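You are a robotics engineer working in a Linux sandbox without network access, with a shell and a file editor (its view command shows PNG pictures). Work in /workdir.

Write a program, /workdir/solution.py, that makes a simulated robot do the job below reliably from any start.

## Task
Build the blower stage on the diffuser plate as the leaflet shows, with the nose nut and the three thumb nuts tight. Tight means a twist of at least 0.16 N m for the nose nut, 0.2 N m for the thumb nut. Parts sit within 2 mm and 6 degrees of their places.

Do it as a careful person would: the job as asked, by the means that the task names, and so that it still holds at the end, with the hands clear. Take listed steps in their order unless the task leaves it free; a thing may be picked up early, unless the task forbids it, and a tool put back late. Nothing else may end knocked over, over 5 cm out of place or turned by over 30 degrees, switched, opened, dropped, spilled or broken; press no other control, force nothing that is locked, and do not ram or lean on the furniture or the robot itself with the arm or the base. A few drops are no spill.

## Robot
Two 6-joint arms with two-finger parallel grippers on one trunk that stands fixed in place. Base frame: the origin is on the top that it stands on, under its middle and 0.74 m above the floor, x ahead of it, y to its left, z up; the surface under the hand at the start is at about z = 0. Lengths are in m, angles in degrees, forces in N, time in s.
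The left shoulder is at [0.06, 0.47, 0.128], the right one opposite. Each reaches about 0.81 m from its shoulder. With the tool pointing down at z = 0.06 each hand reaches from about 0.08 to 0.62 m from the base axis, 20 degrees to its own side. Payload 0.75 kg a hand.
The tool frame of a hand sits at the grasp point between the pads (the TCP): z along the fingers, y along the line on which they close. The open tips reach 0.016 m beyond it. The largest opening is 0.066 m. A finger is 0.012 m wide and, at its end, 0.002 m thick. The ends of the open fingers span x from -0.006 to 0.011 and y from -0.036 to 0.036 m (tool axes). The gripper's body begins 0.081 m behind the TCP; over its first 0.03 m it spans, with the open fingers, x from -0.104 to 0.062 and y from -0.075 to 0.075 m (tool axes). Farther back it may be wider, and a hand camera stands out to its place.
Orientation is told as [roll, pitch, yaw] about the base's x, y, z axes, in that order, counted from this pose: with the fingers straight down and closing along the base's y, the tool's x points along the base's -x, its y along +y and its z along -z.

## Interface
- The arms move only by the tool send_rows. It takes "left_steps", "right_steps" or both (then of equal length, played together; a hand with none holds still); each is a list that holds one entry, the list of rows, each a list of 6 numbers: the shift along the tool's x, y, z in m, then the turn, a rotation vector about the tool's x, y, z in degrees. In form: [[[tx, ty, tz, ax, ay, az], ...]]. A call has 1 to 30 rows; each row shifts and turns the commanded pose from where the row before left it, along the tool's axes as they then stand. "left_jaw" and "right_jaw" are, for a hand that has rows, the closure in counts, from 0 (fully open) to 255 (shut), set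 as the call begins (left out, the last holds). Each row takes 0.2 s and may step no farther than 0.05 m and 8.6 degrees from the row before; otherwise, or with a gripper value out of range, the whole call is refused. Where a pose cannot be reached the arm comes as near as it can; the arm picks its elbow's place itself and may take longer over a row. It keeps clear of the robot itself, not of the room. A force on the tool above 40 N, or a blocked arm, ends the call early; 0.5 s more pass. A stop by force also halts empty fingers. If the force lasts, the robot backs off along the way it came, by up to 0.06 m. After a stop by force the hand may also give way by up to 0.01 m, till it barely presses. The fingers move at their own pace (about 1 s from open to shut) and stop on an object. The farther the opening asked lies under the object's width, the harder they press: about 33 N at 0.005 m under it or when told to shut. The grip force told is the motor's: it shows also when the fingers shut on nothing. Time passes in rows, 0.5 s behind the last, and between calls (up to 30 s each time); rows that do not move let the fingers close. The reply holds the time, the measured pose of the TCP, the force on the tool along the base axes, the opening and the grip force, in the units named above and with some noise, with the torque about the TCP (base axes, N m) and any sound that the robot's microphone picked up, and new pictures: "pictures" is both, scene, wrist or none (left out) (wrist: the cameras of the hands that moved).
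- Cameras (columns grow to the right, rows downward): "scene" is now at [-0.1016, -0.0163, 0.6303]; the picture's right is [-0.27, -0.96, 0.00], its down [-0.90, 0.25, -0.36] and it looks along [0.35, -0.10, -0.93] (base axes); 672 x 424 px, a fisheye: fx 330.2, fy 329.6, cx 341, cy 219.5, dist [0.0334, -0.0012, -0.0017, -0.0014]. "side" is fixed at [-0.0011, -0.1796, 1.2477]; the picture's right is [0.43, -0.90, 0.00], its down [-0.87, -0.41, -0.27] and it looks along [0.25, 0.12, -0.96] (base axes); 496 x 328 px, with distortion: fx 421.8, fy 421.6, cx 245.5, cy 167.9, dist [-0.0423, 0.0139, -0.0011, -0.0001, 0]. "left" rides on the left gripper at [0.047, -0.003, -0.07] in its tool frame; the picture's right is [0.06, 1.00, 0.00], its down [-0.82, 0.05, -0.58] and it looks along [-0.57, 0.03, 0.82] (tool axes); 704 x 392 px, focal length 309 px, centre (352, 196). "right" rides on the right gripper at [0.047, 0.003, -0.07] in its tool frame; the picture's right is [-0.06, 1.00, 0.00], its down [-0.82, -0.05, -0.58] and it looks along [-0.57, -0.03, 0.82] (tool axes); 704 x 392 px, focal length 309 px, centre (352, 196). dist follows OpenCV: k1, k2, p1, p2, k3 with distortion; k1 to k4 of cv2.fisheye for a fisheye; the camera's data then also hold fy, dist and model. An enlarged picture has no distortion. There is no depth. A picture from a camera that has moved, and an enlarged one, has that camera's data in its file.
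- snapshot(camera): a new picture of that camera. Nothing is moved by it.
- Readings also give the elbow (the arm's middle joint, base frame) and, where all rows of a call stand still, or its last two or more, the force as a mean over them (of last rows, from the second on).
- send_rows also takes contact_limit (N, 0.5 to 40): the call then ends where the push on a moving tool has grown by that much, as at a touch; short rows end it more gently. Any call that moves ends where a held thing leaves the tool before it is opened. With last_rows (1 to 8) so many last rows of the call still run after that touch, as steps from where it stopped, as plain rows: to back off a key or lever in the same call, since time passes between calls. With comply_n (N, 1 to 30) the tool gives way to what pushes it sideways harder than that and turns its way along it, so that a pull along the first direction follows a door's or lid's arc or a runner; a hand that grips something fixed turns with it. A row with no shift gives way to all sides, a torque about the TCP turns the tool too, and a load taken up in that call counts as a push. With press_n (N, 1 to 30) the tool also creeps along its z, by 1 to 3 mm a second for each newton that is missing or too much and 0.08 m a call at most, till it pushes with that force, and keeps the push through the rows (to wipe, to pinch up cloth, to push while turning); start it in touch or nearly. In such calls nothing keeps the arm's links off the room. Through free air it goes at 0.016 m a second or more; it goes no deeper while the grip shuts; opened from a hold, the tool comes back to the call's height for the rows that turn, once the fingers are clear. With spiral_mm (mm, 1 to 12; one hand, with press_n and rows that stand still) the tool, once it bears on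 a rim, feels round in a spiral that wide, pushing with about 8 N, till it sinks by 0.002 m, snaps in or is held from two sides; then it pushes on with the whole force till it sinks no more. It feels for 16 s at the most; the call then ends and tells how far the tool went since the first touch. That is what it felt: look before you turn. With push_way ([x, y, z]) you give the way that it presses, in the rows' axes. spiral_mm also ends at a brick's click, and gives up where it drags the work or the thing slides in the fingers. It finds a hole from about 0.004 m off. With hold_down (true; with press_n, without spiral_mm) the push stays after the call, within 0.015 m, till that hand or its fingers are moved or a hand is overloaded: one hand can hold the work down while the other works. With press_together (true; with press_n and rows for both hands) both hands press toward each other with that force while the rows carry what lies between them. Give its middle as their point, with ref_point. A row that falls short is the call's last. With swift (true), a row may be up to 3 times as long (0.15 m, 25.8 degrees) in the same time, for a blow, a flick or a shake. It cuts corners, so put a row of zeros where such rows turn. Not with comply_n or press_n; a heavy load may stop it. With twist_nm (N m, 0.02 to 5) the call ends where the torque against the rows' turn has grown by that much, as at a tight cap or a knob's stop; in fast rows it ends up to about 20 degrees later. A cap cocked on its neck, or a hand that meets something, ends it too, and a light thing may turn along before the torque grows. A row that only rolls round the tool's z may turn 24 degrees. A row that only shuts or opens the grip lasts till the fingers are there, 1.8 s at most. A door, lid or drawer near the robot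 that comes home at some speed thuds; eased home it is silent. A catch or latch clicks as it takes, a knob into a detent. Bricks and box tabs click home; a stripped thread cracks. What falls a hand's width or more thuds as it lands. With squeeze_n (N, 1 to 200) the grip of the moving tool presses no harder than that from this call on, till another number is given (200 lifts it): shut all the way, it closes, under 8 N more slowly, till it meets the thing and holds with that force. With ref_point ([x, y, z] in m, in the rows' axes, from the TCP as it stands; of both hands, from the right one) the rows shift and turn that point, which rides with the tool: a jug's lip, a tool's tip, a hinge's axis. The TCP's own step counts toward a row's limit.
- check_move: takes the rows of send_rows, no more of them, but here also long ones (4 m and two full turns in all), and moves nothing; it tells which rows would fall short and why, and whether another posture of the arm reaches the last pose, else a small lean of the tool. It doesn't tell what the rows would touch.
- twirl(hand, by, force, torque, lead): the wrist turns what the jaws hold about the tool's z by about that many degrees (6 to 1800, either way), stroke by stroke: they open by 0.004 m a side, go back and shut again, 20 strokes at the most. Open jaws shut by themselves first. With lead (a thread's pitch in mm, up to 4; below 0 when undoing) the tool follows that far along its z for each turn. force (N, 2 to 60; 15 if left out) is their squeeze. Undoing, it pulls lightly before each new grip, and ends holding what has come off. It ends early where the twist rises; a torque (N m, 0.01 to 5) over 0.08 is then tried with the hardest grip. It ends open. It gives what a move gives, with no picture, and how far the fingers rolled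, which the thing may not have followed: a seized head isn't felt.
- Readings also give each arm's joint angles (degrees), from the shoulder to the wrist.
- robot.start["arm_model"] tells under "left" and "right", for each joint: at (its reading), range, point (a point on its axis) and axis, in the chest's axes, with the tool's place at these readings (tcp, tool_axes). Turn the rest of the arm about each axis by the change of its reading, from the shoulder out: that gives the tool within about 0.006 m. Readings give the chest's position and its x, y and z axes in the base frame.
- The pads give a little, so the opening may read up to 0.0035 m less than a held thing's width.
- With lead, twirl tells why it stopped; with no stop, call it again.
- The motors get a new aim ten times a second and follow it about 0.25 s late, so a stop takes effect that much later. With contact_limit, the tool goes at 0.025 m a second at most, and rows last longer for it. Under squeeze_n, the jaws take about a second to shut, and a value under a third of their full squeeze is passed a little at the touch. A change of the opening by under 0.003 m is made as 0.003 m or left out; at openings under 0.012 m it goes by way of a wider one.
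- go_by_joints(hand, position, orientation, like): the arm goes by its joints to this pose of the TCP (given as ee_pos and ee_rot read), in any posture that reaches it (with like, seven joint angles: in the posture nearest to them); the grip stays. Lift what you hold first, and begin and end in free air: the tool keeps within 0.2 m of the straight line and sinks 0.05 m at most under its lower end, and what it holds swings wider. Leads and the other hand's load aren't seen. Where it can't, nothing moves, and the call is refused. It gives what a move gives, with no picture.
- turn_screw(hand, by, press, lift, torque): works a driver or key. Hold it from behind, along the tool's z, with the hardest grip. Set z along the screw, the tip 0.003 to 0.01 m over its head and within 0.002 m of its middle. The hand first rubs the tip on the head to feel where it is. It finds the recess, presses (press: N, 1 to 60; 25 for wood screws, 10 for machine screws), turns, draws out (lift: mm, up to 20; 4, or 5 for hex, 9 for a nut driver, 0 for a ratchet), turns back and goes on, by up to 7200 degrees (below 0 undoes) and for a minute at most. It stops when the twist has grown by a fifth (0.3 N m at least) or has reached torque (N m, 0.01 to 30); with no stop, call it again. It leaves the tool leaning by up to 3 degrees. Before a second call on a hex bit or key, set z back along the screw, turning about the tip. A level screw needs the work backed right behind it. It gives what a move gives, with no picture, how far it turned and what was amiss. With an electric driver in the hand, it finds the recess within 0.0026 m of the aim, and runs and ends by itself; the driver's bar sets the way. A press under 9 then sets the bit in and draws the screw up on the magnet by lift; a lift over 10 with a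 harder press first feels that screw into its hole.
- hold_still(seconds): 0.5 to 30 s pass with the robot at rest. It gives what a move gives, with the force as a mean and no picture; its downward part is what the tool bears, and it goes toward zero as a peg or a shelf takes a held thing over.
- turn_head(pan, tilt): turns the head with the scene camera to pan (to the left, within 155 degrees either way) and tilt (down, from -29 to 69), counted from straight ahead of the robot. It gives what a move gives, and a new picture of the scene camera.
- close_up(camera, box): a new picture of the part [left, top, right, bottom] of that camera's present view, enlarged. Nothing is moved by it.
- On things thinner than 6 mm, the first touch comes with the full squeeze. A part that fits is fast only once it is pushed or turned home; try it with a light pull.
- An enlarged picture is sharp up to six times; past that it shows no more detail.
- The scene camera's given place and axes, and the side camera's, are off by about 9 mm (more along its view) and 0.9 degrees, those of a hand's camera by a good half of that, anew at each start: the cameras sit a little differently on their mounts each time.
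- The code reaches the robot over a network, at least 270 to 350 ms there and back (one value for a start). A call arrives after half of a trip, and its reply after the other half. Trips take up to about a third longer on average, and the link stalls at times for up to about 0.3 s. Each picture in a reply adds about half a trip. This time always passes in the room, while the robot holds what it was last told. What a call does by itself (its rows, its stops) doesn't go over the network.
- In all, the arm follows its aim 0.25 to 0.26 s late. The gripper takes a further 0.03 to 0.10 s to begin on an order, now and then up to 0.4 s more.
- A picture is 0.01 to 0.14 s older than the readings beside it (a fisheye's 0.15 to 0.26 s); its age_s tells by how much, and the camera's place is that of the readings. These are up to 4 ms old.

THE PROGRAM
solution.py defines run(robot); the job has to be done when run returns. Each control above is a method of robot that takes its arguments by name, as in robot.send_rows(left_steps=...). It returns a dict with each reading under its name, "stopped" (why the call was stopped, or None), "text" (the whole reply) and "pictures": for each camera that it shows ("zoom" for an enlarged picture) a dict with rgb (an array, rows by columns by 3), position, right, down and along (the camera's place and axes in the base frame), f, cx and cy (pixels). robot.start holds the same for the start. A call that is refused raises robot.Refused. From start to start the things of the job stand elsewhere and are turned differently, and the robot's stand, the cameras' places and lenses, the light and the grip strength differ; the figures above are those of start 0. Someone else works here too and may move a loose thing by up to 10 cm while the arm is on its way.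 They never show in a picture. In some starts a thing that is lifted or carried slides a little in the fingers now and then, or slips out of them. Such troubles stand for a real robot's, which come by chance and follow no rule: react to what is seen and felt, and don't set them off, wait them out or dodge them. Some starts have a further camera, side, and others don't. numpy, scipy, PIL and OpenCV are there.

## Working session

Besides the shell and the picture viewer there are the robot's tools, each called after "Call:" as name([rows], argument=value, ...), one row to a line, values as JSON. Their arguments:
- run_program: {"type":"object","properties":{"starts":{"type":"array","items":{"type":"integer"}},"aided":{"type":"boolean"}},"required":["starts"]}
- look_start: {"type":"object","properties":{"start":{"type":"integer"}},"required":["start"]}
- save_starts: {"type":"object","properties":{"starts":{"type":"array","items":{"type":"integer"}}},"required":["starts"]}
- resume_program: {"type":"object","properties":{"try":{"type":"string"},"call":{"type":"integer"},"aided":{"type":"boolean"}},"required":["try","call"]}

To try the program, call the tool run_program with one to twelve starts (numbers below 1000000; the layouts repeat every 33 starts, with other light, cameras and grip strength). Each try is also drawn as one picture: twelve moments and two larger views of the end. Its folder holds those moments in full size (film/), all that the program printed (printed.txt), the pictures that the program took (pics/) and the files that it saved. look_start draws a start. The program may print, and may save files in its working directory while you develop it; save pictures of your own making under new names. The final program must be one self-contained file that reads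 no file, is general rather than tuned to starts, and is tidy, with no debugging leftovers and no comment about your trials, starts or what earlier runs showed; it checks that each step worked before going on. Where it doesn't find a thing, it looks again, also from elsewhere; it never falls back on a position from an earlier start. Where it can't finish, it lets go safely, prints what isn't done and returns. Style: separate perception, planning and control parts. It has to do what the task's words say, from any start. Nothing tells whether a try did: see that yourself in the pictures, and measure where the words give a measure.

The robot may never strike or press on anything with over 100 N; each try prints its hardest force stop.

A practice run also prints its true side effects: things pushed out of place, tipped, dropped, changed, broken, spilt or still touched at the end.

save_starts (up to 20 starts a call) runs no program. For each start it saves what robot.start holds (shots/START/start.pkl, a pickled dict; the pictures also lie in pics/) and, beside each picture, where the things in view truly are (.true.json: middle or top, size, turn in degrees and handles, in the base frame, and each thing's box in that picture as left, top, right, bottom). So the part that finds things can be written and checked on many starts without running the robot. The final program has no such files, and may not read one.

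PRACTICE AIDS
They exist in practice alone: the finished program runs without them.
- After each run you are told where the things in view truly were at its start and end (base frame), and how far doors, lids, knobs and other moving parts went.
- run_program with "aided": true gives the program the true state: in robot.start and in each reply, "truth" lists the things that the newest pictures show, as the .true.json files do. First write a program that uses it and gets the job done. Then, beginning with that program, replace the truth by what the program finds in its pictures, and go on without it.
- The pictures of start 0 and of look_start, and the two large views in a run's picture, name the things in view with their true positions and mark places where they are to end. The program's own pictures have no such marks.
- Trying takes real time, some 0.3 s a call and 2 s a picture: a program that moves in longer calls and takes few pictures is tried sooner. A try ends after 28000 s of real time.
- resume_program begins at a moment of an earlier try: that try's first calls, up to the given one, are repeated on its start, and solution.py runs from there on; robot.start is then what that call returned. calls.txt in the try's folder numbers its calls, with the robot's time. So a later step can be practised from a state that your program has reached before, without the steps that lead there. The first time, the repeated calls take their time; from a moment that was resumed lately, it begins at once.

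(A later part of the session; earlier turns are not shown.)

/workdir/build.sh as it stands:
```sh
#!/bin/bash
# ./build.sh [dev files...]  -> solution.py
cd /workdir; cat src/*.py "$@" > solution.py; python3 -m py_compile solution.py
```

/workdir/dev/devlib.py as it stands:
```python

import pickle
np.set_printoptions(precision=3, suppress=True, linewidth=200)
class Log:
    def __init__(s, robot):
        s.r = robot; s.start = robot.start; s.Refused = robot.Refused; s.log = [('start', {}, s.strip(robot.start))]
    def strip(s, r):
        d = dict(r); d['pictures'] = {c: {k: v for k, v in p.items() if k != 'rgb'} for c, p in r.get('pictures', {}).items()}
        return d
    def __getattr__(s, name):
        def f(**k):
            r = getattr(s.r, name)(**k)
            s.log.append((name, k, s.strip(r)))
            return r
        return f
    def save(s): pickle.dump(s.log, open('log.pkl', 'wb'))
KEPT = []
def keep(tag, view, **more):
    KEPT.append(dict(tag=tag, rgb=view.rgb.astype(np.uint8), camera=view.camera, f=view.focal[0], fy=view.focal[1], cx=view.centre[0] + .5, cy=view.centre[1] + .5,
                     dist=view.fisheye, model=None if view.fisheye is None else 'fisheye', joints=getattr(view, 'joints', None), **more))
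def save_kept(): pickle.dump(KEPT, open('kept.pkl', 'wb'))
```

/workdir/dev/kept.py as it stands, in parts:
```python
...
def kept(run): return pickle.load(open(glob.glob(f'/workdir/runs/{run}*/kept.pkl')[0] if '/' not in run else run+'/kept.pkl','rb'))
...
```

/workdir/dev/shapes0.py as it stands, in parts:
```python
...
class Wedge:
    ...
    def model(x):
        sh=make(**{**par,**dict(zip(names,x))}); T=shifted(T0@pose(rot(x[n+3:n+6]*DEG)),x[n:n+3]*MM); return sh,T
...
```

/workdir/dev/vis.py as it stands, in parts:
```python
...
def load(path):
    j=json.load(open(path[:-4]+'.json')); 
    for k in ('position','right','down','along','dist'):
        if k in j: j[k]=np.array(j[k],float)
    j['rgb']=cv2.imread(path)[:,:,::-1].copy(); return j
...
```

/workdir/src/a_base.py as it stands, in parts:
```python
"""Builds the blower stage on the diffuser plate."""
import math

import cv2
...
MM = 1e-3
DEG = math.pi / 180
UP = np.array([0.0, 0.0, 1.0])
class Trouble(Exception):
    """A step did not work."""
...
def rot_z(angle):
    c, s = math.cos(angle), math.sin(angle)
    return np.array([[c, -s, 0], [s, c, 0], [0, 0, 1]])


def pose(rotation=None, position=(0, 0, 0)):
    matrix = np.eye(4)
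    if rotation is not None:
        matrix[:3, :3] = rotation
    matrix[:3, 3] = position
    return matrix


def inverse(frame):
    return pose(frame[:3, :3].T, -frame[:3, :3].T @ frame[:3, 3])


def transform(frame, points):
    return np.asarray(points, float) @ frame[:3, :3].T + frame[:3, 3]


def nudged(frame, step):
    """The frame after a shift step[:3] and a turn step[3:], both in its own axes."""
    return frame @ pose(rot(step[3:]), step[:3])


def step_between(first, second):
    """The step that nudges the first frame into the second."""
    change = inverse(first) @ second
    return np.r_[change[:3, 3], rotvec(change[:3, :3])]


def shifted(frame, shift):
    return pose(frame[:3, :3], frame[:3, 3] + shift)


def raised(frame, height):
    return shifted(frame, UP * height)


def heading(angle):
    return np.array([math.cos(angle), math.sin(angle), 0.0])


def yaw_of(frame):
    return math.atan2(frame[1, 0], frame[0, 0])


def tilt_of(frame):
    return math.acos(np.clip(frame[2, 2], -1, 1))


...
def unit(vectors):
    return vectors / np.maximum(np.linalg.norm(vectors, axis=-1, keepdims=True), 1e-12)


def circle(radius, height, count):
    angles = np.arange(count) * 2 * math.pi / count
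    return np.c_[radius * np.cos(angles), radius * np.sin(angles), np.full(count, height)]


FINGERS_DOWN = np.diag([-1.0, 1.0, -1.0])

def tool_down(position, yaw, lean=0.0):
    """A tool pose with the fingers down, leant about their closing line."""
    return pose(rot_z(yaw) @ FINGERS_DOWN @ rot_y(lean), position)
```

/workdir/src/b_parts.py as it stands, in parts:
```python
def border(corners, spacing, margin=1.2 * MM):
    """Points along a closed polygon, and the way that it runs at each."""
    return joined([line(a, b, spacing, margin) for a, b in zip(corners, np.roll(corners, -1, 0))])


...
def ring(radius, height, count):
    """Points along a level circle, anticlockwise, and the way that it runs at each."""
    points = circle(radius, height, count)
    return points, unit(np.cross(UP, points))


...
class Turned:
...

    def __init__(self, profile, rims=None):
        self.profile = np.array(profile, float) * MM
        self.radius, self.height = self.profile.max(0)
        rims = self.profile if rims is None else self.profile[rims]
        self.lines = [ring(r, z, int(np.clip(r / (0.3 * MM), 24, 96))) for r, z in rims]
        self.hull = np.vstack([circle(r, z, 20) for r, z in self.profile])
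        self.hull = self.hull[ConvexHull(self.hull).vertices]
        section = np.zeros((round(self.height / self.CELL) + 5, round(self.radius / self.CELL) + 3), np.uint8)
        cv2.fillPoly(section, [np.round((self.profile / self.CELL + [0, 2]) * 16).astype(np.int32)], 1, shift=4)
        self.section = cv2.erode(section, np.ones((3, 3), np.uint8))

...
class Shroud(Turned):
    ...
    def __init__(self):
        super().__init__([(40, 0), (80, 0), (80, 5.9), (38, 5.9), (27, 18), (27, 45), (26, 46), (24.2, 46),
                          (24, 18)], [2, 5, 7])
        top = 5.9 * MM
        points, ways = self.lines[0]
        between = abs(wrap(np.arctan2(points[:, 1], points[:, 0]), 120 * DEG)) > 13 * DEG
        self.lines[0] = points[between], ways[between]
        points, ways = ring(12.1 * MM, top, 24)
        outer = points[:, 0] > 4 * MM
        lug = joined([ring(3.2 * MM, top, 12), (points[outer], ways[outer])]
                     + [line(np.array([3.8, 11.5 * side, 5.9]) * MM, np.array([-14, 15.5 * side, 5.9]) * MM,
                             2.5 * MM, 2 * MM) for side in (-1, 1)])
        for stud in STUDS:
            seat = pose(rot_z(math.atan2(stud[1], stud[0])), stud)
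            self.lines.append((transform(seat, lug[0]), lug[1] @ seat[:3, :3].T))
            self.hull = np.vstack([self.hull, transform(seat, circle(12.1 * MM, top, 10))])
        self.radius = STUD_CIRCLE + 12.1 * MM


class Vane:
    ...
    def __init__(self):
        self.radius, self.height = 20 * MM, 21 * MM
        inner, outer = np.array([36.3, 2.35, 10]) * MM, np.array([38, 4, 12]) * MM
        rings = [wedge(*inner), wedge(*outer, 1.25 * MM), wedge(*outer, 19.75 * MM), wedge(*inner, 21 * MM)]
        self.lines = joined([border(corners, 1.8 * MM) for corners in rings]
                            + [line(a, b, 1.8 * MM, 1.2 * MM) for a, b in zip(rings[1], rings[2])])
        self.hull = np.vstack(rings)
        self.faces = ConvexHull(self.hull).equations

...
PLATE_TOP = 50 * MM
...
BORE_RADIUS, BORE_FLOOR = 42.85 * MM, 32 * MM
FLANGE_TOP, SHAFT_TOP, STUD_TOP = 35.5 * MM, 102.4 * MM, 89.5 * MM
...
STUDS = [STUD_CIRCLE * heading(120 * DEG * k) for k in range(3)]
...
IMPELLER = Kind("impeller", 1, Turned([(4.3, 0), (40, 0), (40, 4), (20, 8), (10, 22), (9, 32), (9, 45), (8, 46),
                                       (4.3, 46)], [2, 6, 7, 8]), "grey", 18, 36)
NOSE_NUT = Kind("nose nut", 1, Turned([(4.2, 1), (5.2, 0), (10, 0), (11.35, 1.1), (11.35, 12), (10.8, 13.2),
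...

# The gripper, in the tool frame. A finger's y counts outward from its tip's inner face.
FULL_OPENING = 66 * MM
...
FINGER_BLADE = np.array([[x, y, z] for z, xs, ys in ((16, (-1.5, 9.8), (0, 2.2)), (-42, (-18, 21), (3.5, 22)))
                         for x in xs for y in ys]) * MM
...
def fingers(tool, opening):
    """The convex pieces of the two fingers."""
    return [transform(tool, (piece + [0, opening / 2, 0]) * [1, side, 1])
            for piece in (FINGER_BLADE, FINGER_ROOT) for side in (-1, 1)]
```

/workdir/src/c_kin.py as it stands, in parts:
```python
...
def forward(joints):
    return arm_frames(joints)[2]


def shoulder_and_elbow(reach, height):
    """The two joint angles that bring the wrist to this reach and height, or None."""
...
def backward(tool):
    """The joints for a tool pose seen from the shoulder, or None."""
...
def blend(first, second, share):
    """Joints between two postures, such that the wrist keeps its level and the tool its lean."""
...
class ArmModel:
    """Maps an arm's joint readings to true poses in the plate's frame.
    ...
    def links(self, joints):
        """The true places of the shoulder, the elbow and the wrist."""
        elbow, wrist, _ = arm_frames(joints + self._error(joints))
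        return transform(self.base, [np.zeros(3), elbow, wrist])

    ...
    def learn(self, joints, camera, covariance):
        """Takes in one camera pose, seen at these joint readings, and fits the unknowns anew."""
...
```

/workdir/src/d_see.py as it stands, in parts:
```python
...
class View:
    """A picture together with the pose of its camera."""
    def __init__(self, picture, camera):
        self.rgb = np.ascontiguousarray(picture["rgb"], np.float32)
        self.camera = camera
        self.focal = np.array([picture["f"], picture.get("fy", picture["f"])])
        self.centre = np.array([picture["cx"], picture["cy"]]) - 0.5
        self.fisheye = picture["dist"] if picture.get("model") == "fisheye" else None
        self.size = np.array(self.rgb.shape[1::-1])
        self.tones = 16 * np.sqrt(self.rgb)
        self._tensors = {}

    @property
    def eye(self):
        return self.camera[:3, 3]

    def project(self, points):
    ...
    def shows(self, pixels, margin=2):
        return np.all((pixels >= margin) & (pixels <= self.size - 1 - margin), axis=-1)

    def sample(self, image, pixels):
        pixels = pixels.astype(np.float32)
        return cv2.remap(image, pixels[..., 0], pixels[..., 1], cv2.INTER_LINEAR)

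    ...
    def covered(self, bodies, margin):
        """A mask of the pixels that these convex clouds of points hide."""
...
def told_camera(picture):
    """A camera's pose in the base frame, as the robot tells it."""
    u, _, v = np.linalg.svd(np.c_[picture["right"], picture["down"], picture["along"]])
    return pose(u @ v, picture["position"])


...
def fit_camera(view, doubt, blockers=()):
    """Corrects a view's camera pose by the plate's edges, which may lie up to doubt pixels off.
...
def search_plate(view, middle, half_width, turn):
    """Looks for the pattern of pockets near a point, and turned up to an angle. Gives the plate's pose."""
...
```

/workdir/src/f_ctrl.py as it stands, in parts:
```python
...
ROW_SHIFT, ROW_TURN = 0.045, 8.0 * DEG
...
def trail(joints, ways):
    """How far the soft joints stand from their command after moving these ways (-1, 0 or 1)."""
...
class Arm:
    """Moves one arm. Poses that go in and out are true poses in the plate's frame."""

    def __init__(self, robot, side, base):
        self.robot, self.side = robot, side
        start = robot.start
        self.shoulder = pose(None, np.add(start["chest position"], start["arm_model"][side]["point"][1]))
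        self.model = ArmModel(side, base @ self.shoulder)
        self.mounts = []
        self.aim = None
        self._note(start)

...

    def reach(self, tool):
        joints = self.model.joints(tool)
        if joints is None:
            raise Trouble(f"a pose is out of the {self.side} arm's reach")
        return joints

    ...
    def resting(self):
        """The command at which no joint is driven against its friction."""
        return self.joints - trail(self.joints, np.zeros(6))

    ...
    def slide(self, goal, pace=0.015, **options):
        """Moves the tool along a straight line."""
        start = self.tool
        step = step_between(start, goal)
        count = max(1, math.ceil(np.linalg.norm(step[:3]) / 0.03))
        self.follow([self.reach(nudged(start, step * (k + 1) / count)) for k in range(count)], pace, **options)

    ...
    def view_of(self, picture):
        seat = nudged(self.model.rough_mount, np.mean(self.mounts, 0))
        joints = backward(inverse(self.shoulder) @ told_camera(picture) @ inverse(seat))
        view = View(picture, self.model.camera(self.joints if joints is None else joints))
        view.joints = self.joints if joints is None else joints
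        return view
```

View /workdir/v/a.png

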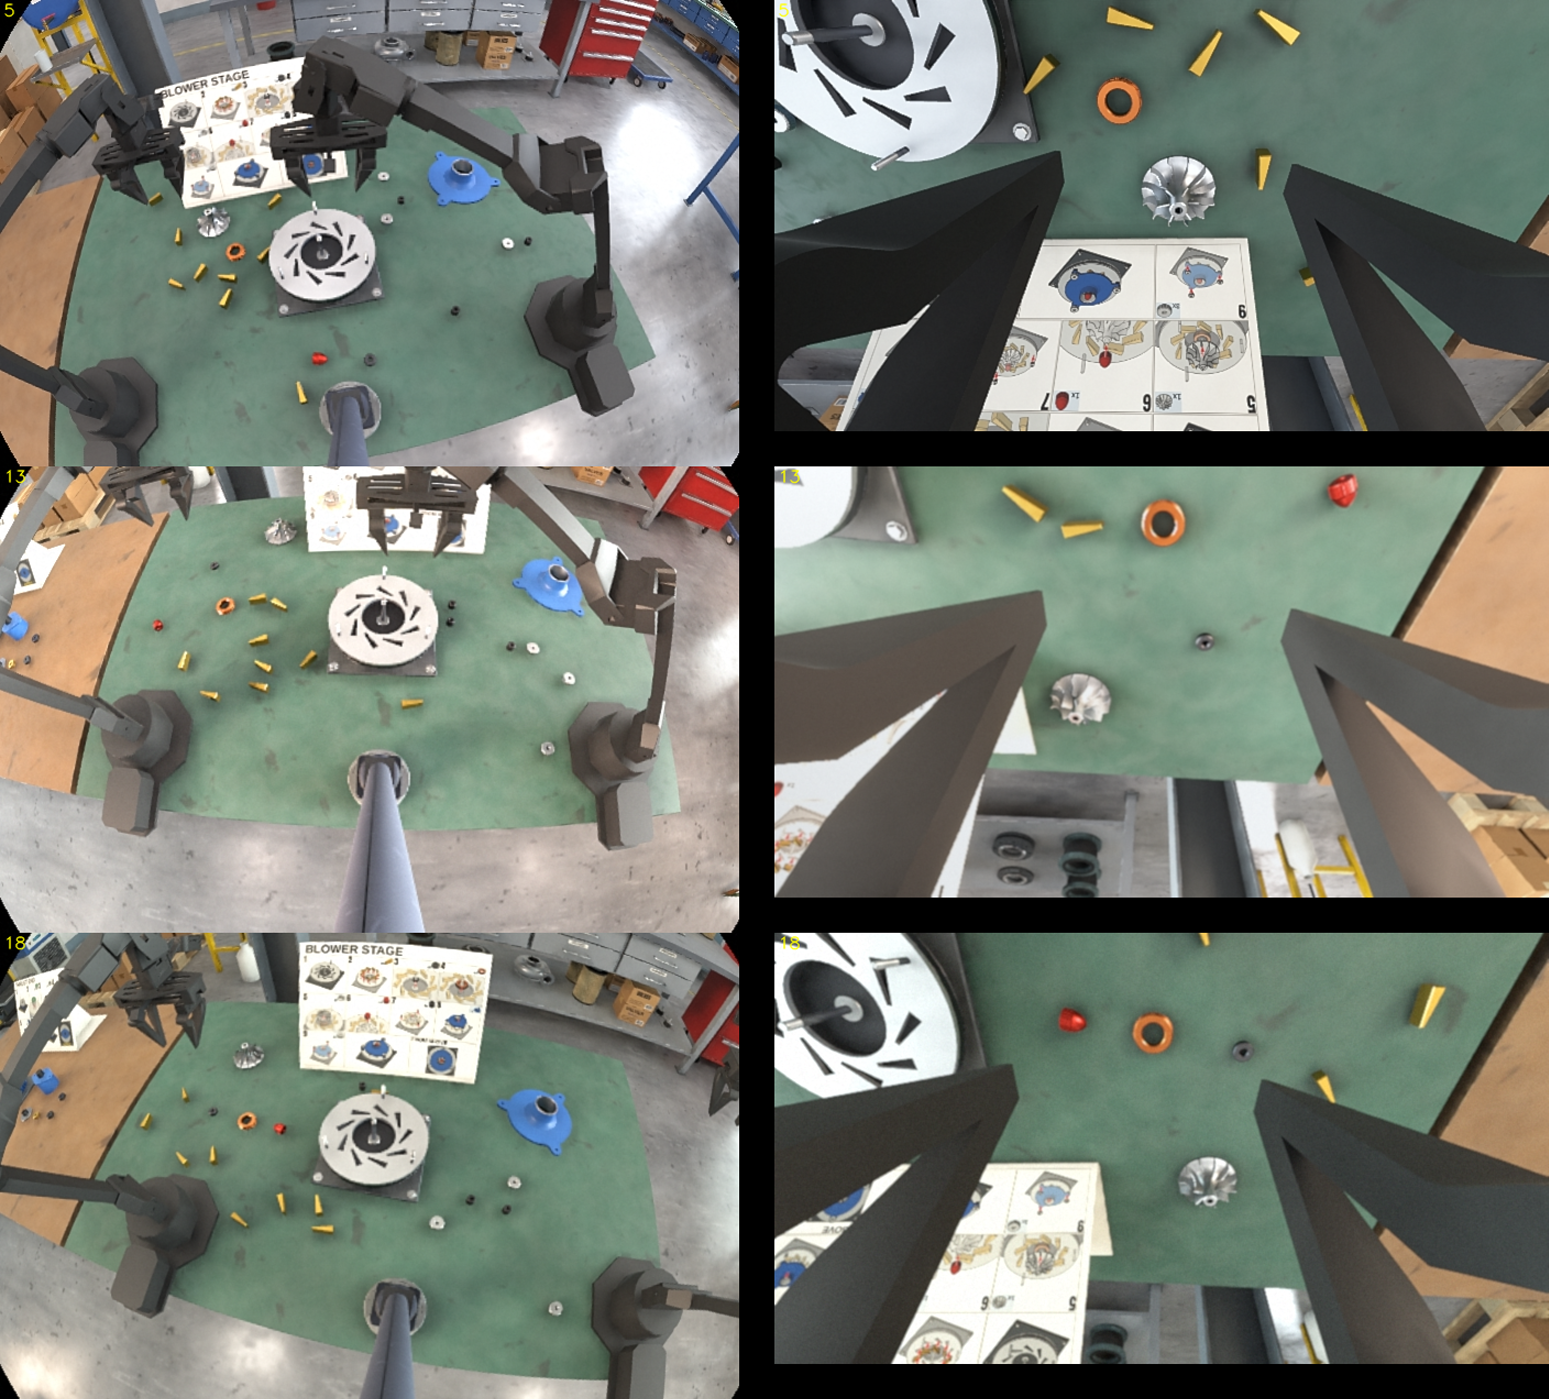

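```bash
cd /workdir
cat > src/e_map.py <<'E'


# ======================================================================================
# Perception: the map of the bench.
# ======================================================================================

class Part:
    """A part at rest, and the pixels per mm of the picture that told its pose."""

    def __init__(self, kind, frame, detail=0.0):
        self.kind, self.frame, self.detail = kind, frame, detail

    @property
    def middle(self):
        return transform(self.frame, UP * self.kind.shape.height / 2)

    def bodies(self):
        shape = self.kind.shape
        return [transform(self.frame, tier) for tier in (shape.tiers if tilt_of(self.frame) < 20 * DEG else [shape.hull])]


def find_leaflet(view):
    """The pose of the middle of the leaflet's foot, with x pointing behind it, or None."""
    xs, ys = np.arange(0.11, 0.42, 2 * MM), np.arange(-0.6, 0.6, 2 * MM)
    pixels = view.project(np.stack(np.broadcast_arrays(xs[None], ys[:, None], 0.0), -1))
    darkest = view.sample(view.rgb.min(2), pixels)
    white = (darkest > (np.median(darkest[:, :25]) + np.percentile(darkest, 95)) / 2).astype(np.uint8)
    white &= 1 - view.sample(view.covered([circle(PLATE_RADIUS, PLATE_TOP, 24)], 2), pixels)
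    count, labels, stats, _ = cv2.connectedComponentsWithStats(white)
    if count < 2:
        return None
    sheet = labels == 1 + np.argmax(stats[1:, cv2.CC_STAT_AREA])
    front = np.c_[xs[sheet.argmax(1)], ys][sheet.any(1)]
    best = np.zeros(len(front), bool)
    for yaw in np.arange(-30, 30, 0.5) * DEG:
        depths = front @ heading(yaw)[:2]
        near = abs(depths[:, None] - depths[::5]) < 3 * MM
        if near.sum(0).max() > best.sum():
            best, turn = near[:, near.sum(0).argmax()], yaw
    ends = front[best][[0, -1]]
    if abs(np.linalg.norm(ends[1] - ends[0]) - LEAFLET_WIDTH) > 0.04:
        return None
    return pose(rot_z(turn), [*ends.mean(0), 0])


class Bench:
    """What is known to stand where."""

    def __init__(self, base, leaflet):
        self.base, self.leaflet = base, leaflet
        self.loose, self.seated = [], []

    def robot_bodies(self):
        return [transform(self.base, body) for body in ROBOT_FEET]

    def fixed_bodies(self):
        return (PLATE_BODIES + [transform(self.leaflet, slab) for slab in LEAFLET_SLABS]
                + [body for part in self.seated for body in part.bodies()])
E
cat > src/g_plan.py <<'E'


# ======================================================================================
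# Planning: free room, paths, and where to look from.
# ======================================================================================

class Relief:
    """The height of whatever stands on the bench, widened by each of three margins."""

    CORNER, SIZE = np.array([-0.65, -0.95]), np.array([1300, 1900])
    TIGHT, ROOMY, WIDE = range(3)
    MARGINS = (1.2, 5, 14)

    def __init__(self, bench, without=None):
        things = bench.fixed_bodies() + [body for part in bench.loose if part is not without for body in part.bodies()]
        bodies = [(body, 1.0) for body in things] + [(body, 0.0) for body in bench.robot_bodies()]
        self.heights = np.zeros((3, *self.SIZE[::-1]), np.int16)
        for body, share in sorted(bodies, key=lambda entry: entry[0][:, 2].max()):
            outline = cv2.convexHull(np.round((body[:, :2] - self.CORNER) / MM).astype(np.int32))
            top = math.ceil(body[:, 2].max() / MM - 0.2)
            for layer, margin in zip(self.heights, self.MARGINS):
                cv2.fillConvexPoly(layer, outline, top)
                cv2.polylines(layer, [outline], True, top, max(1, round(2 * margin * share)))

    def height(self, points, margin):
        cells = np.clip(np.round((points[..., :2] - self.CORNER) / MM).astype(int), 0, self.SIZE - 1)
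        return self.heights[margin, cells[..., 1], cells[..., 0]] * MM

    def gap(self, points, margin):
        """How far the lowest of these points stays above what is under it."""
        return (points[..., 2] - self.height(points, margin)).min()

    def admits(self, tool, opening, margin):
        """Whether the hand can stand at a pose next to things."""
        return (self.gap(transform(tool, finger_cloud(opening)), margin) > 0.9 * MM
                and self.gap(transform(tool, HAND_CLOUD), margin + 1) > (4 + 6 * margin) * MM)


def comfortable(joints):
    """Whether a posture keeps away from the joints' ends and from the wrist's dead point."""
    return (joints is not None and 19 * DEG < joints[2] < 166 * DEG and abs(joints[3]) < 110 * DEG
            and 25 * DEG < joints[4] < 119 * DEG and abs(joints[5]) < 166 * DEG)


def backed(model, joints, rise):
    """The posture in which the shoulder alone has raised the tool by some height."""
    joints, goal = joints.copy(), model.tool(joints)[2, 3] + rise
    for _ in range(3):
        joints[1] -= (goal - model.tool(joints)[2, 3]) / max(np.linalg.norm(forward(joints)[:2, 3]), 0.15)
    return joints


def above(model, joints, rise):
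    """The posture some height above another: straight up where the arm reaches that."""
    if rise <= 0:
        return joints
    straight = model.joints(raised(model.tool(joints), rise))
    return straight if comfortable(straight) else backed(model, joints, rise)


def withdrawn(model, joints, distance):
    """The posture from which the tool comes along its fingers to another."""
    straight = model.joints(nudged(model.tool(joints), [0, 0, -distance, 0, 0, 0]))
    return straight if comfortable(straight) else above(model, joints, distance)


def between(first, second, pace=0.015):
    """The postures on the way from one to another."""
    travel = np.linalg.norm(forward(first)[:3, 3] - forward(second)[:3, 3]) + 0.12 * abs(second - first).max()
    return [blend(first, second, share) for share in np.linspace(0, 1, 2 + int(travel / pace))]


def find_path(relief, model, start, goal, opening, load=None):
    """Waypoints that lead up from one posture, across, and down to another. The load is a cloud in the tool frame."""
    cloud = np.vstack([HAND_CLOUD, finger_cloud(opening)[::3]] + ([] if load is None else [load]))

    def free(first, second):
        for joints in between(first, second):
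            _, elbow, wrist = model.links(joints)
            if (relief.gap(transform(model.tool(joints), cloud), Relief.WIDE) < 16 * MM
                    or relief.gap(np.linspace(elbow, wrist, 12)[4:], Relief.WIDE) < 45 * MM):
                return False
        return True

    def lifted(joints, height):
        return above(model, joints, height - transform(model.tool(joints), cloud)[:, 2].min())

    def drawn_in(joints, height):
        shoulder, elbow = shoulder_and_elbow(0.3, height + 0.1)
        return np.array([joints[0], shoulder, elbow, 0, math.pi - shoulder - elbow, joints[5]])

    for detour in (False, True):
        for height in (0.0, 0.05, 0.075, 0.11, 0.14, 0.18, 0.24):
            ends = lifted(start, height), lifted(goal, height)
            stops = [ends[0], *(drawn_in(end, height) for end in ends if detour), ends[1]]
            if all(free(a, b) for a, b in zip(stops, stops[1:])):
                stops = [start, *stops, goal]
                return [b for a, b in zip(stops, stops[1:]) if abs(b - a).max() > 1e-6]
    return None


def bearing(model, point):
    """The direction from an arm's shoulder to a point."""
    return math.atan2(point[1] - model.base[1, 3], point[0] - model.base[0, 3])


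def looking_at(model, point, distance, turn, lean, row=-0.3):
    """The posture in which the hand's camera has a point above the fingertips in its picture, or None."""
    tool = tool_down(np.zeros(3), bearing(model, point) + turn, lean)
    camera = tool @ model.mount
    joints = model.joints(shifted(tool, point - camera[:3, :3] @ unit(np.array([0, row, 1])) * distance - camera[:3, 3]))
    return joints if comfortable(joints) and joints[2] > 25 * DEG else None


def in_free_air(relief, model, joints, room):
    tool = model.tool(joints)
    cloud = transform(tool, np.vstack([HAND_CLOUD, finger_cloud(FULL_OPENING)[::3]]))
    return relief.gap(cloud, Relief.WIDE) > room and np.linalg.norm(tool[:2, 3] - model.base[:2, 3]) > 0.19


def plate_postures(relief, model, count):
    """Postures that show the plate to the hand's camera and differ as much as they can."""
    choices = [looking_at(model, UP * PLATE_TOP, distance, turn * DEG, lean * DEG, row)
               for lean in (0, -20, 20, -35) for turn in (0, 45, -45, 90, -90, 135, -135)
               for distance in (0.24, 0.28) for row in (-0.3, -0.1)]
    choices = [joints for joints in choices if joints is not None and in_free_air(relief, model, joints, 0.045)]
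    chosen, weights = choices[:1], np.array([2, 1, 1, 1.5, 1.5, 0.7])
    while 0 < len(chosen) < count:
        chosen.append(max(choices, key=lambda a: min(np.linalg.norm((a - b) * weights) for b in chosen)))
    return chosen[:1] + sorted(chosen[1:], key=lambda joints: joints[5])


class Survey:
    """Picks postures from which the hand cameras see the places that have not been seen yet."""

    def __init__(self, bench, relief):
        grid = np.mgrid[-0.04:0.66:0.02, -0.78:0.79:0.02].reshape(2, -1).T
        in_reach = np.hypot(grid[:, 0] - 0.06, abs(grid[:, 1]) - 0.47) < 0.68
        places = transform(bench.base, np.c_[grid, np.zeros(len(grid))][in_reach])
        self.places = places[relief.height(places, Relief.ROOMY) == 0]
        self.relief, self.wanted = relief, np.ones(len(self.places))

    def shown(self, camera, tool):
        """Which places a camera shows well enough, with room around them for a part."""
        view = View(HAND_CAMERA, camera)
        pixels, rays = view.project(self.places), view.eye - self.places
        good = view.shows(pixels, 28) & (np.linalg.norm(rays, axis=1) < 0.5) & (unit(rays)[:, 2] > 0.62)
        good &= view.sample(view.covered(fingers(tool, FULL_OPENING), 24), pixels[None])[0] == 0
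        steps = self.places[good, None] + rays[good, None] * np.linspace(0.02, 0.6, 16)[:, None]
        good[good] = (steps[..., 2] > self.relief.height(steps, Relief.WIDE)).all(1)
        return good

    def note(self, camera, tool):
        self.wanted[self.shown(camera, tool)] *= 0.03

    def choices(self, model):
        """Postures from which an arm may look, and the places that each shows."""
        postures = [model.joints(tool_down(model.base[:3, 3] * [1, 1, 0] + heading(way) * reach + UP * 0.24,
                                           way + turn * DEG, lean * DEG))
                    for way in np.arange(-110, 111, 20) * DEG for reach in (0.21, 0.3, 0.39, 0.47)
                    for turn in (0, -70, 70, -140, 140) for lean in (15, -10)]
        return [(joints, self.shown(model.camera(joints), model.tool(joints))) for joints in postures
                if comfortable(joints) and in_free_air(self.relief, model, joints, 0.04)]
E
python3 - <<'E'
s=open('/workdir/src/b_parts.py').read()
s=s.replace('''    def __init__(self, profile, rims=None):
        self.profile = np.array(profile, float) * MM''','''    def __init__(self, profile, rims, tiers=()):
        self.profile = np.array(profile, float) * MM''')
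s=s.replace('''        rims = self.profile if rims is None else self.profile[rims]
        self.lines = [ring(r, z, int(np.clip(r / (0.3 * MM), 24, 96))) for r, z in rims]''','''        self.lines = [ring(r, z, int(np.clip(r / (0.3 * MM), 24, 96))) for r, z in self.profile[rims]]''')
s=s.replace('''        section = np.zeros((round''','''        self.tiers = [drum(r * MM, z * MM) for r, z in tiers] or [self.hull]
        section = np.zeros((round''')
s=s.replace("(24, 18)], [2, 5, 7])","(24, 18)], [2, 5, 7], [(80, 6), (38, 18), (27, 46)])")
s=s.replace('''            self.hull = np.vstack([self.hull, transform(seat, circle(12.1 * MM, top, 10))])
''','''            self.tiers.append(transform(seat, np.vstack([drum(12.1 * MM, top), drum(15.5 * MM, top) - [16 * MM, 0, 0]])))
        self.hull = np.vstack(self.tiers[3:] + [self.hull])
        self.hull = self.hull[ConvexHull(self.hull).vertices]
''')
s=s.replace('''        self.faces = ConvexHull''','''        self.tiers = [self.hull]
        self.faces = ConvexHull''')
s=s.replace("(4.3, 46)], [2, 6, 7, 8])","(4.3, 46)], [2, 6, 7, 8], [(41, 32), (9, 46)])")
s=s.replace('''# The gripper, in the tool frame.''','''PLATE_BODIES = ([box((-105, 105), (-105, 105), (0, 18)), drum(BORE_RADIUS, BORE_FLOOR), drum(4 * MM, SHAFT_TOP)]
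                + [drum(3 * MM, STUD_TOP) + stud for stud in STUDS]
                + [np.array([radius * heading(angle + side * 7.5 * DEG) + UP * height for side in (-1, 0, 1)
                             for radius in (BORE_RADIUS, PLATE_RADIUS) for height in (0, PLATE_TOP)])
                   for angle in np.arange(0, 360, 15) * DEG])
LEAFLET_WIDTH = 430 * MM
LEAFLET_SLABS = [box((0.575 * z - 3, 310 - 0.575 * z), (-222, 222), (z, z + 10)) for z in range(0, 270, 10)]

# The robot's feet and mast, in its base frame.
ROBOT_FEET = ([drum(radius, height) + [0.06, side, 0] for side in (-0.47, 0.47)
               for radius, height in ((0.104, 0.01), (0.066, 0.15))]
              + [drum(0.05, 0.01) + [0.007, 0, 0], drum(0.03, 0.06) + [0.007, 0, 0]]
              + [drum(0.022, z + 0.05) + [0.007 - 0.17 * z, 0, 0] for z in np.arange(0.05, 0.6, 0.05)])

# The gripper, in the tool frame.''')
s+='''

@functools.lru_cache(None)
def finger_cloud(opening):
    """Points on the fingers, close enough together that no stud passes between them."""
    tip, knee = FINGER_BLADE[:4], FINGER_BLADE[4:]
    finger = np.vstack([border((tip + (knee - tip) * share)[[0, 1, 3, 2]], 5 * MM, 0)[0]
                        for share in np.linspace(0, 1, 9) ** 1.5])
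    return np.vstack([(finger + [0, opening / 2, 0]) * [1, side, 1] for side in (-1, 1)])


def block(xs, ys, zs):
    """Points on the faces of a box, which is given in mm."""
    axes = [np.linspace(*span, 2 + int((span[1] - span[0]) / 18)) for span in (xs, ys, zs)]
    grid = np.stack(np.meshgrid(*axes), -1).reshape(-1, 3)
    return grid[((grid == grid.min(0)) | (grid == grid.max(0))).any(1)] * MM


HAND_CLOUD = np.vstack([block((-104, 62), (-75, 75), (-111, -81)), block((-20, 22), (-72, 72), (-60, -40)),
                        block((30, 70), (-24, 24), (-100, -62)), block((-45, 45), (-45, 45), (-230, -125))])
HAND_CAMERA = {"rgb": np.zeros((392, 704, 3), np.float32), "f": 309, "cx": 352, "cy": 196}
'''
open('/workdir/src/b_parts.py','w').write(s)
s=open('/workdir/src/a_base.py').read()
s=s.replace("import math\n","import functools\nimport math\n")
s=s.replace('''FINGERS_DOWN = ''','''def drum(radius, height):
    """The corners of an upright cylinder."""
    return np.vstack([circle(radius, 0, 24), circle(radius, height, 24)])


def box(xs, ys, zs):
    """The corners of a box, which is given in mm."""
    return np.array([[x, y, z] for x in xs for y in ys for z in zs]) * MM


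FINGERS_DOWN = ''')
open('/workdir/src/a_base.py','w').write(s)
s=open('/workdir/src/d_see.py').read()
s=s.replace('''        self.tones = 16 * np.sqrt(self.rgb)
        self._tensors = {}
''','''        self._tensors = {}

    @functools.cached_property
    def tones(self):
        return 16 * np.sqrt(self.rgb)
''')
open('/workdir/src/d_see.py','w').write(s)
E
git init -q 2>/dev/null; mv src/f_ctrl.py src/h_ctrl.py
cat > /tmp/a.py <<'E'
exec(open('/workdir/dev/kept.py').read())
import time
PL=pickle.load(open('dev/plates.pkl','rb'))
print(len(HAND_CLOUD),len(finger_cloud(.03)))
for P in ((.31,-.1),(.26,.1),(.31,0)):
    base=pose(None,[-P[0],-P[1],0]); B=Bench(base,pose(None,[.19,0,0])); t=time.time(); R=Relief(B); print('relief',time.time()-t)
    S=Survey(B,R); C=[]
    for h,y in(('left',.47),('right',-.47)):
        m=ArmModel(h,base@pose(None,[.06,y,.128])); t=time.time(); Q=plate_postures(R,m,7); print((np.array(Q)/DEG).round(0),time.time()-t)
        for q in Q: S.note(m.camera(q),m.tool(q))
        t=time.time(); c=S.choices(m); print(len(c),time.time()-t); C+=[(h,)+x for x in c]
        t=time.time(); print([len(find_path(R,m,a,b,.066)) for a,b in zip(Q,Q[1:])],time.time()-t)
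    out=[round((S.wanted<1).mean(),2)]
    for n in range(16):
        h,q,s=max(C,key=lambda c:S.wanted[c[2]].sum()); S.wanted[s]*=.03; out.append((h[0],round((S.wanted<1).mean(),2)))
    print(out)
E
python3 /tmp/a.py
```

```text
636 256
relief 0.018261432647705078
[[-67.  23.  67.   0.  69.  -0.]
 [-88.  28.  77.  36.  65. -80.]
 [-80.  36.  40.  17.  93. -56.]
 [-67.   0. 114.   1.  31.  -2.]
 [-53.  35.  42. -17.  92.  56.]
 [-52.  31.  60. -17.  78.  61.]
 [-41.  23.  82. -36.  67.  83.]] 0.009095907211303711
441 0.3203914165496826
[1, 1, 1, 1, 1, 1] 0.016841888427734375
[[  56.   12.   79.    0.   89.    0.]
 [  48.   36.   38.    0.  107. -143.]
 [  16.   -4.  119.   38.   67. -101.]
 [  57.  -25.  142.   -2.   28.    2.]
 [  96.   -2.  117.  -38.   67.  101.]
 [  46.    5.   89.   17.   74.  122.]
 [  63.   39.   32.    0.  109.  142.]] 0.016978025436401367
441 0.31184887886047363
[1, 1, 1, 1, 1, 1] 0.024302244186401367
[np.float64(0.17), ('l', np.float64(0.33)), ('r', np.float64(0.47)), ('l', np.float64(0.57)), ('r', np.float64(0.65)), ('l', np.float64(0.73)), ('l', np.float64(0.79)), ('r', np.float64(0.83)), ('l', np.float64(0.87)), ('l', np.float64(0.9)), ('r', np.float64(0.92)), ('l', np.float64(0.94)), ('r', np.float64(0.96)), ('r', np.float64(0.97)), ('l', np.float64(0.97)), ('r', np.float64(0.98)), ('l', np.float64(0.99))]
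relief 0.016886234283447266
[[ -62.    6.   86.    0.   88.   -0.]
 [ -73.   42.   36.   13.  119. -142.]
 [-105.   -5.  120.   38.   69. -104.]
 [ -63.  -31.  146.    2.   30.   -3.]
 [ -18.   -7.  123.  -38.   68.  104.]
 [ -66.    5.   91.   16.   72.  127.]
 [ -50.   41.   38.  -12.  118.  142.]] 0.016974687576293945
436 0.30614495277404785
[1, 1, 1, 1, 1, 1] 0.023149728775024414
[[ 71.  42.  34.   0. 105.   0.]
 [ 44.  20.  87.  37.  66. -85.]
 [ 57.  29.  52.  17.  88. -58.]
 [ 71.  19.  74.  -0.  67.   0.]
 [ 72.  -3. 118.  -1.  30.   2.]
 [ 85.  30.  50. -17.  89.  58.]
 [ 91.  24.  76. -34.  68.  75.]] 0.00734710693359375
441 0.3137953281402588
[1, 1, 1, 1, 1, 1] 0.016373634338378906
[np.float64(0.14), ('r', np.float64(0.3)), ('l', np.float64(0.45)), ('r', np.float64(0.56)), ('l', np.float64(0.64)), ('r', np.float64(0.71)), ('r', np.float64(0.76)), ('l', np.float64(0.8)), ('r', np.float64(0.84)), ('r', np.float64(0.87)), ('l', np.float64(0.9)), ('l', np.float64(0.92)), ('r', np.float64(0.94)), ('r', np.float64(0.95)), ('r', np.float64(0.96)), ('l', np.float64(0.97)), ('l', np.float64(0.98))]
relief 0.007920026779174805
[[ -62.   32.   47.    0.  101.   -0.]
 [ -54.   23.   64.  -16.   81. -126.]
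 [ -94.   10.  101.   38.   65.  -92.]
 [ -63.  -16.  132.    2.   30.   -2.]
 [ -30.    8.  103.  -38.   65.   92.]
 [ -43.   49.   29.  -20.  108.  104.]
 [ -70.   22.   66.   16.   80.  126.]] 0.011492013931274414
441 0.3124570846557617
[1, 1, 1, 1, 1, 1] 0.02102351188659668
[[  62.   32.   47.    0.  101.    0.]
 [  70.   22.   66.  -16.   80. -126.]
 [  43.   49.   29.   20.  108. -104.]
 [  30.    8.  103.   38.   65.  -92.]
 [  63.  -16.  132.   -2.   30.    2.]
 [  94.   10.  101.  -38.   65.   92.]
 [  54.   23.   64.   16.   81.  126.]] 0.01061701774597168
441 0.30886220932006836
[1, 1, 1, 1, 1, 1] 0.020862102508544922
[np.float64(0.18), ('r', np.float64(0.34)), ('l', np.float64(0.49)), ('l', np.float64(0.58)), ('r', np.float64(0.68)), ('l', np.float64(0.75)), ('r', np.float64(0.81)), ('l', np.float64(0.84)), ('r', np.float64(0.88)), ('l', np.float64(0.9)), ('r', np.float64(0.92)), ('l', np.float64(0.94)), ('r', np.float64(0.95)), ('l', np.float64(0.96)), ('r', np.float64(0.97)), ('l', np.float64(0.98)), ('r', np.float64(0.98))]
```

```bash
cd /workdir && ls src dev && python3 - <<'E'
import pickle
st=pickle.load(open('/workdir/shots/0/start.pkl','rb'))
print(st.keys()); print(st['arm_model']['left']['range'], st['left_joint angles'])
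E
```

```text
dev:
an2.py
an3.py
an4.py
cal0.py
devlib.py
e1.py
e10.py
e11.py
e12.py
e13.py
e2.py
e3.py
e4.py
e5.py
e6.py
e7.py
e8.py
e9.py
guard.pkl
guard2.pkl
kept.py
m1.py
m2.py
m3.py
m4.py
m5.py
m6.py
platefit0.py
plates.pkl
res13.py
shapes0.py
vis.py
xhelp.py
xins.py
xlib.py

src:
a_base.py
b_parts.py
c_kin.py
d_see.py
e_map.py
g_plan.py
h_ctrl.py
dict_keys(['stopped', 'text', 'clock', 'left_ee_pos', 'left_ee_rot', 'left_wrist_force', 'left_ft_torque', 'left_opening', 'left_grasp_force', 'left_joint angles', 'left_elbow', 'right_ee_pos', 'right_ee_rot', 'right_wrist_force', 'right_ft_torque', 'right_opening', 'right_grasp_force', 'right_joint angles', 'right_elbow', 'chest position', 'chest axes', 'head pan, tilt', 'pictures', 'arm_model'])
[[-175.0, 175.0], [-104.0, 70.0], [0.0, 0.0], [2.0, 178.0], [-175.0, 175.0], [-105.0, 126.0], [-175.0, 175.0]] [26.5, 0.1, 0.0, 84.1, -0.1, 96.5, 26.4]
```

```bash
cd /workdir && python3 - <<'E'
s=open('src/h_ctrl.py').read()
a=s.index("    def __init__(self, robot, side, base):"); b=s.index("    def reach(self, tool):")
s=s[:a]+'''    def __init__(self, robot, side):
        self.robot, self.side = robot, side
        start = robot.start
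        self.signs = np.array([-1, 1, 1, -1, 1, -1]) if side == "left" else np.ones(6)
        self.shoulder = pose(None, np.add(start["chest position"], start["arm_model"][side]["point"][1]))
        self.model = ArmModel(side, self.shoulder)
        self.parking = backward(tool_down([0.19, 0.03 if side == "left" else -0.03, 0.12], 0))
        self.mounts = []
        self._note(start)
        self.aim = forward(self.joints)

    def _note(self, reply):
        angles = Rotation.from_euler("xyz", reply[self.side + "_ee_rot"], degrees=True)
        told = pose(angles.as_matrix() @ FINGERS_DOWN, reply[self.side + "_ee_pos"])
        joints = backward(inverse(self.shoulder) @ told)
        if joints is None:
            joints = np.radians(np.delete(reply[self.side + "_joint angles"], 2)) * self.signs
        self.joints, self.opening, self.reply = joints, reply[self.side + "_opening"], reply
        if self.side in reply.get("pictures", {}):
            seat = inverse(told) @ told_camera(reply["pictures"][self.side])
            self.mounts.append(step_between(self.model.rough_mount, seat))

    @property
    def tool(self):
        return self.model.tool(self.joints)

    def anchor(self, joints):
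        """Sets the command to a known posture. Tells whether the robot took it."""
        told = self.shoulder @ forward(joints)
        angles = Rotation.from_matrix(told[:3, :3] @ FINGERS_DOWN).as_euler("xyz", degrees=True)
        try:
            self._note(self.robot.go_by_joints(hand=self.side, position=told[:3, 3].tolist(),
                                               orientation=angles.tolist(),
                                               like=np.insert(np.degrees(joints * self.signs), 2, 0).tolist()))
        except self.robot.Refused:
            return False
        self.aim = forward(self.joints if self.reply["stopped"] else joints)
        return not self.reply["stopped"]

    def _send(self, rows, **options):
        """Sends rows. A call that ends early leaves the command unknown, so it is then set anew."""
        self._note(self.robot.send_rows(**{self.side + "_steps": [rows]}, **options))
        reason = self.reply["stopped"] or ("it fell short" if "out of reach" in self.reply["text"] else None)
        if reason:
            self._note(self.robot.hold_still(seconds=0.5))
            self.aim = forward(self.joints)
            any(self.anchor(backed(self.model, self.resting(), rise)) for rise in (0, 0.004, 0.015))
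            raise Trouble(f"the {self.side} arm was stopped: {reason}")

    def command(self, commands, rest=2, pictures=None, **options):
        """Sends joint commands, one a row, and rows that stand still after them."""
        rows = []
        for joints in commands:
            goal = forward(joints)
            while True:
                step = step_between(self.aim, goal)
                pieces = math.ceil(max(np.linalg.norm(step[:3]) / ROW_SHIFT,
                                       np.linalg.norm(step[3:]) / ROW_TURN, 1))
                row = np.r_[(step[:3] / pieces).round(4), (step[3:] / pieces / DEG).round(2)]
                self.aim = nudged(self.aim, np.r_[row[:3], row[3:] * DEG])
                rows.append(row.tolist())
                if pieces == 1:
                    break
        rows += [[0.0] * 6] * rest
        while rows:
            chunk, rows = rows[:30], rows[30:]
            self._send(chunk, **options, **({"pictures": pictures} if pictures and not rows else {}))

    def follow(self, waypoints, pace=0.04, pause=True, **options):
        """Goes through joint waypoints, at so many metres a row, leading the joints by their trail."""
        commands, here = [], self.joints
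        lead = here - backward(self.aim)
        for there in waypoints:
            commands += commands[-1:] if pause else []
            step = step_between(forward(here), forward(there))
            count = math.ceil(max(np.linalg.norm(step[:3]) / pace, abs(there - here).max() / (7 * DEG), 1))
            before = here
            for row in range(1, count + 1):
                joints = blend(here, there, row / count)
                moving = abs(joints - before) > 0.03 * DEG / count
                lead = np.where(moving, trail(joints, np.sign(joints - before)), lead)
                commands.append(joints - lead)
                before = joints
            here = there
        self.command(commands, **options)

'''+s[b:]
s=s.replace("for k in range(count)], pace, **options)","for k in range(count)], pace, False, **options)")
open('src/h_ctrl.py','w').write(s)
E
cat > dev/s1.py <<'E'


def run(robot):
    robot = Log(robot)
    try: main(robot)
    finally: robot.save(); save_kept()
def main(robot):
    arms = [Arm(robot, h) for h in ('left', 'right')]
    for a in arms: print(a.anchor(a.parking), end=' ')
    pic = robot.turn_head(pan=0, tilt=62)['pictures']['scene']
    v = View(pic, told_camera(pic)); P = search_plate(v, [0.3, 0], 0.25, 18 * DEG); c = v.project(P[:3, 3] + UP * .05)
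    zoom = robot.close_up(camera='scene', box=[int(c[0] - 80), int(c[1] - 80), int(c[0] + 80), int(c[1] + 80)])['pictures']['zoom']
    z = View(zoom, inverse(P) @ told_camera(zoom)); cov = fit_camera(z, 16)
    base = z.camera @ inverse(told_camera(zoom)); v.camera = base @ v.camera; keep('scene', v); L = find_leaflet(v)
    flat = inverse(pose(rot_z(-yaw_of(base)), inverse(base)[:3, 3] * [1, 1, 0]))
    print('plate', inverse(flat)[:3, 3], cov is not None, 'leaflet', None if L is None else (L[:2, 3], round(yaw_of(L) / DEG, 1)))
    B = Bench(flat, pose(None, [.19, 0, 0]) if L is None else L); R = Relief(B); S = Survey(B, R); C = []
    def shot(a, q, tag):
        a.follow(find_path(R, a.model, a.joints, q, FULL_OPENING), pictures='wrist', rest=2); v = a.view_of(a.reply['pictures'][a.side])
        keep(tag, v, side=a.side, truth=a.reply.get('truth'), opening=a.opening); return v
    for a in arms:
        a.model = ArmModel(a.side, flat @ a.shoulder); out = []
        for q in plate_postures(R, a.model, 7):
            v = shot(a, q, 'plate'); c0 = v.camera; n = len(a.model.sightings)
            if n < 3: v.camera = inverse(search_plate(v, [0, 0], 0.05, 10 * DEG)) @ v.camera
            cov = fit_camera(v, 16 if n < 4 else 11, fingers(a.model.tool(v.joints), a.opening))
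            out.append(round(float(np.linalg.norm(transform(v.camera @ inverse(c0), UP * .05) - UP * .05)) / MM, 1) if cov is not None else 'X')
            if cov is not None: a.model.learn(v.joints, v.camera, cov)
        print(a.side, out)
        for q, _, _ in a.model.sightings: S.note(a.model.camera(q), a.model.tool(q))
        KEPT.append(dict(tag='model', side=a.side, unknowns=a.model.unknowns, rough=a.model.rough_base, base=flat, mounts=a.mounts, leaflet=B.leaflet))
        C = S.choices(a.model)
        for n in range(6):
            q, s = max(C, key=lambda c: S.wanted[c[1]].sum()); v = shot(a, q, 'survey'); S.note(v.camera, a.tool)
        a.follow(find_path(R, a.model, a.joints, a.parking, FULL_OPENING))
E
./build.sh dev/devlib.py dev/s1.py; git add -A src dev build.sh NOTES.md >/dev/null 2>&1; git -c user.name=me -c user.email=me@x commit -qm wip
```

```text
bash: git: command not found
```

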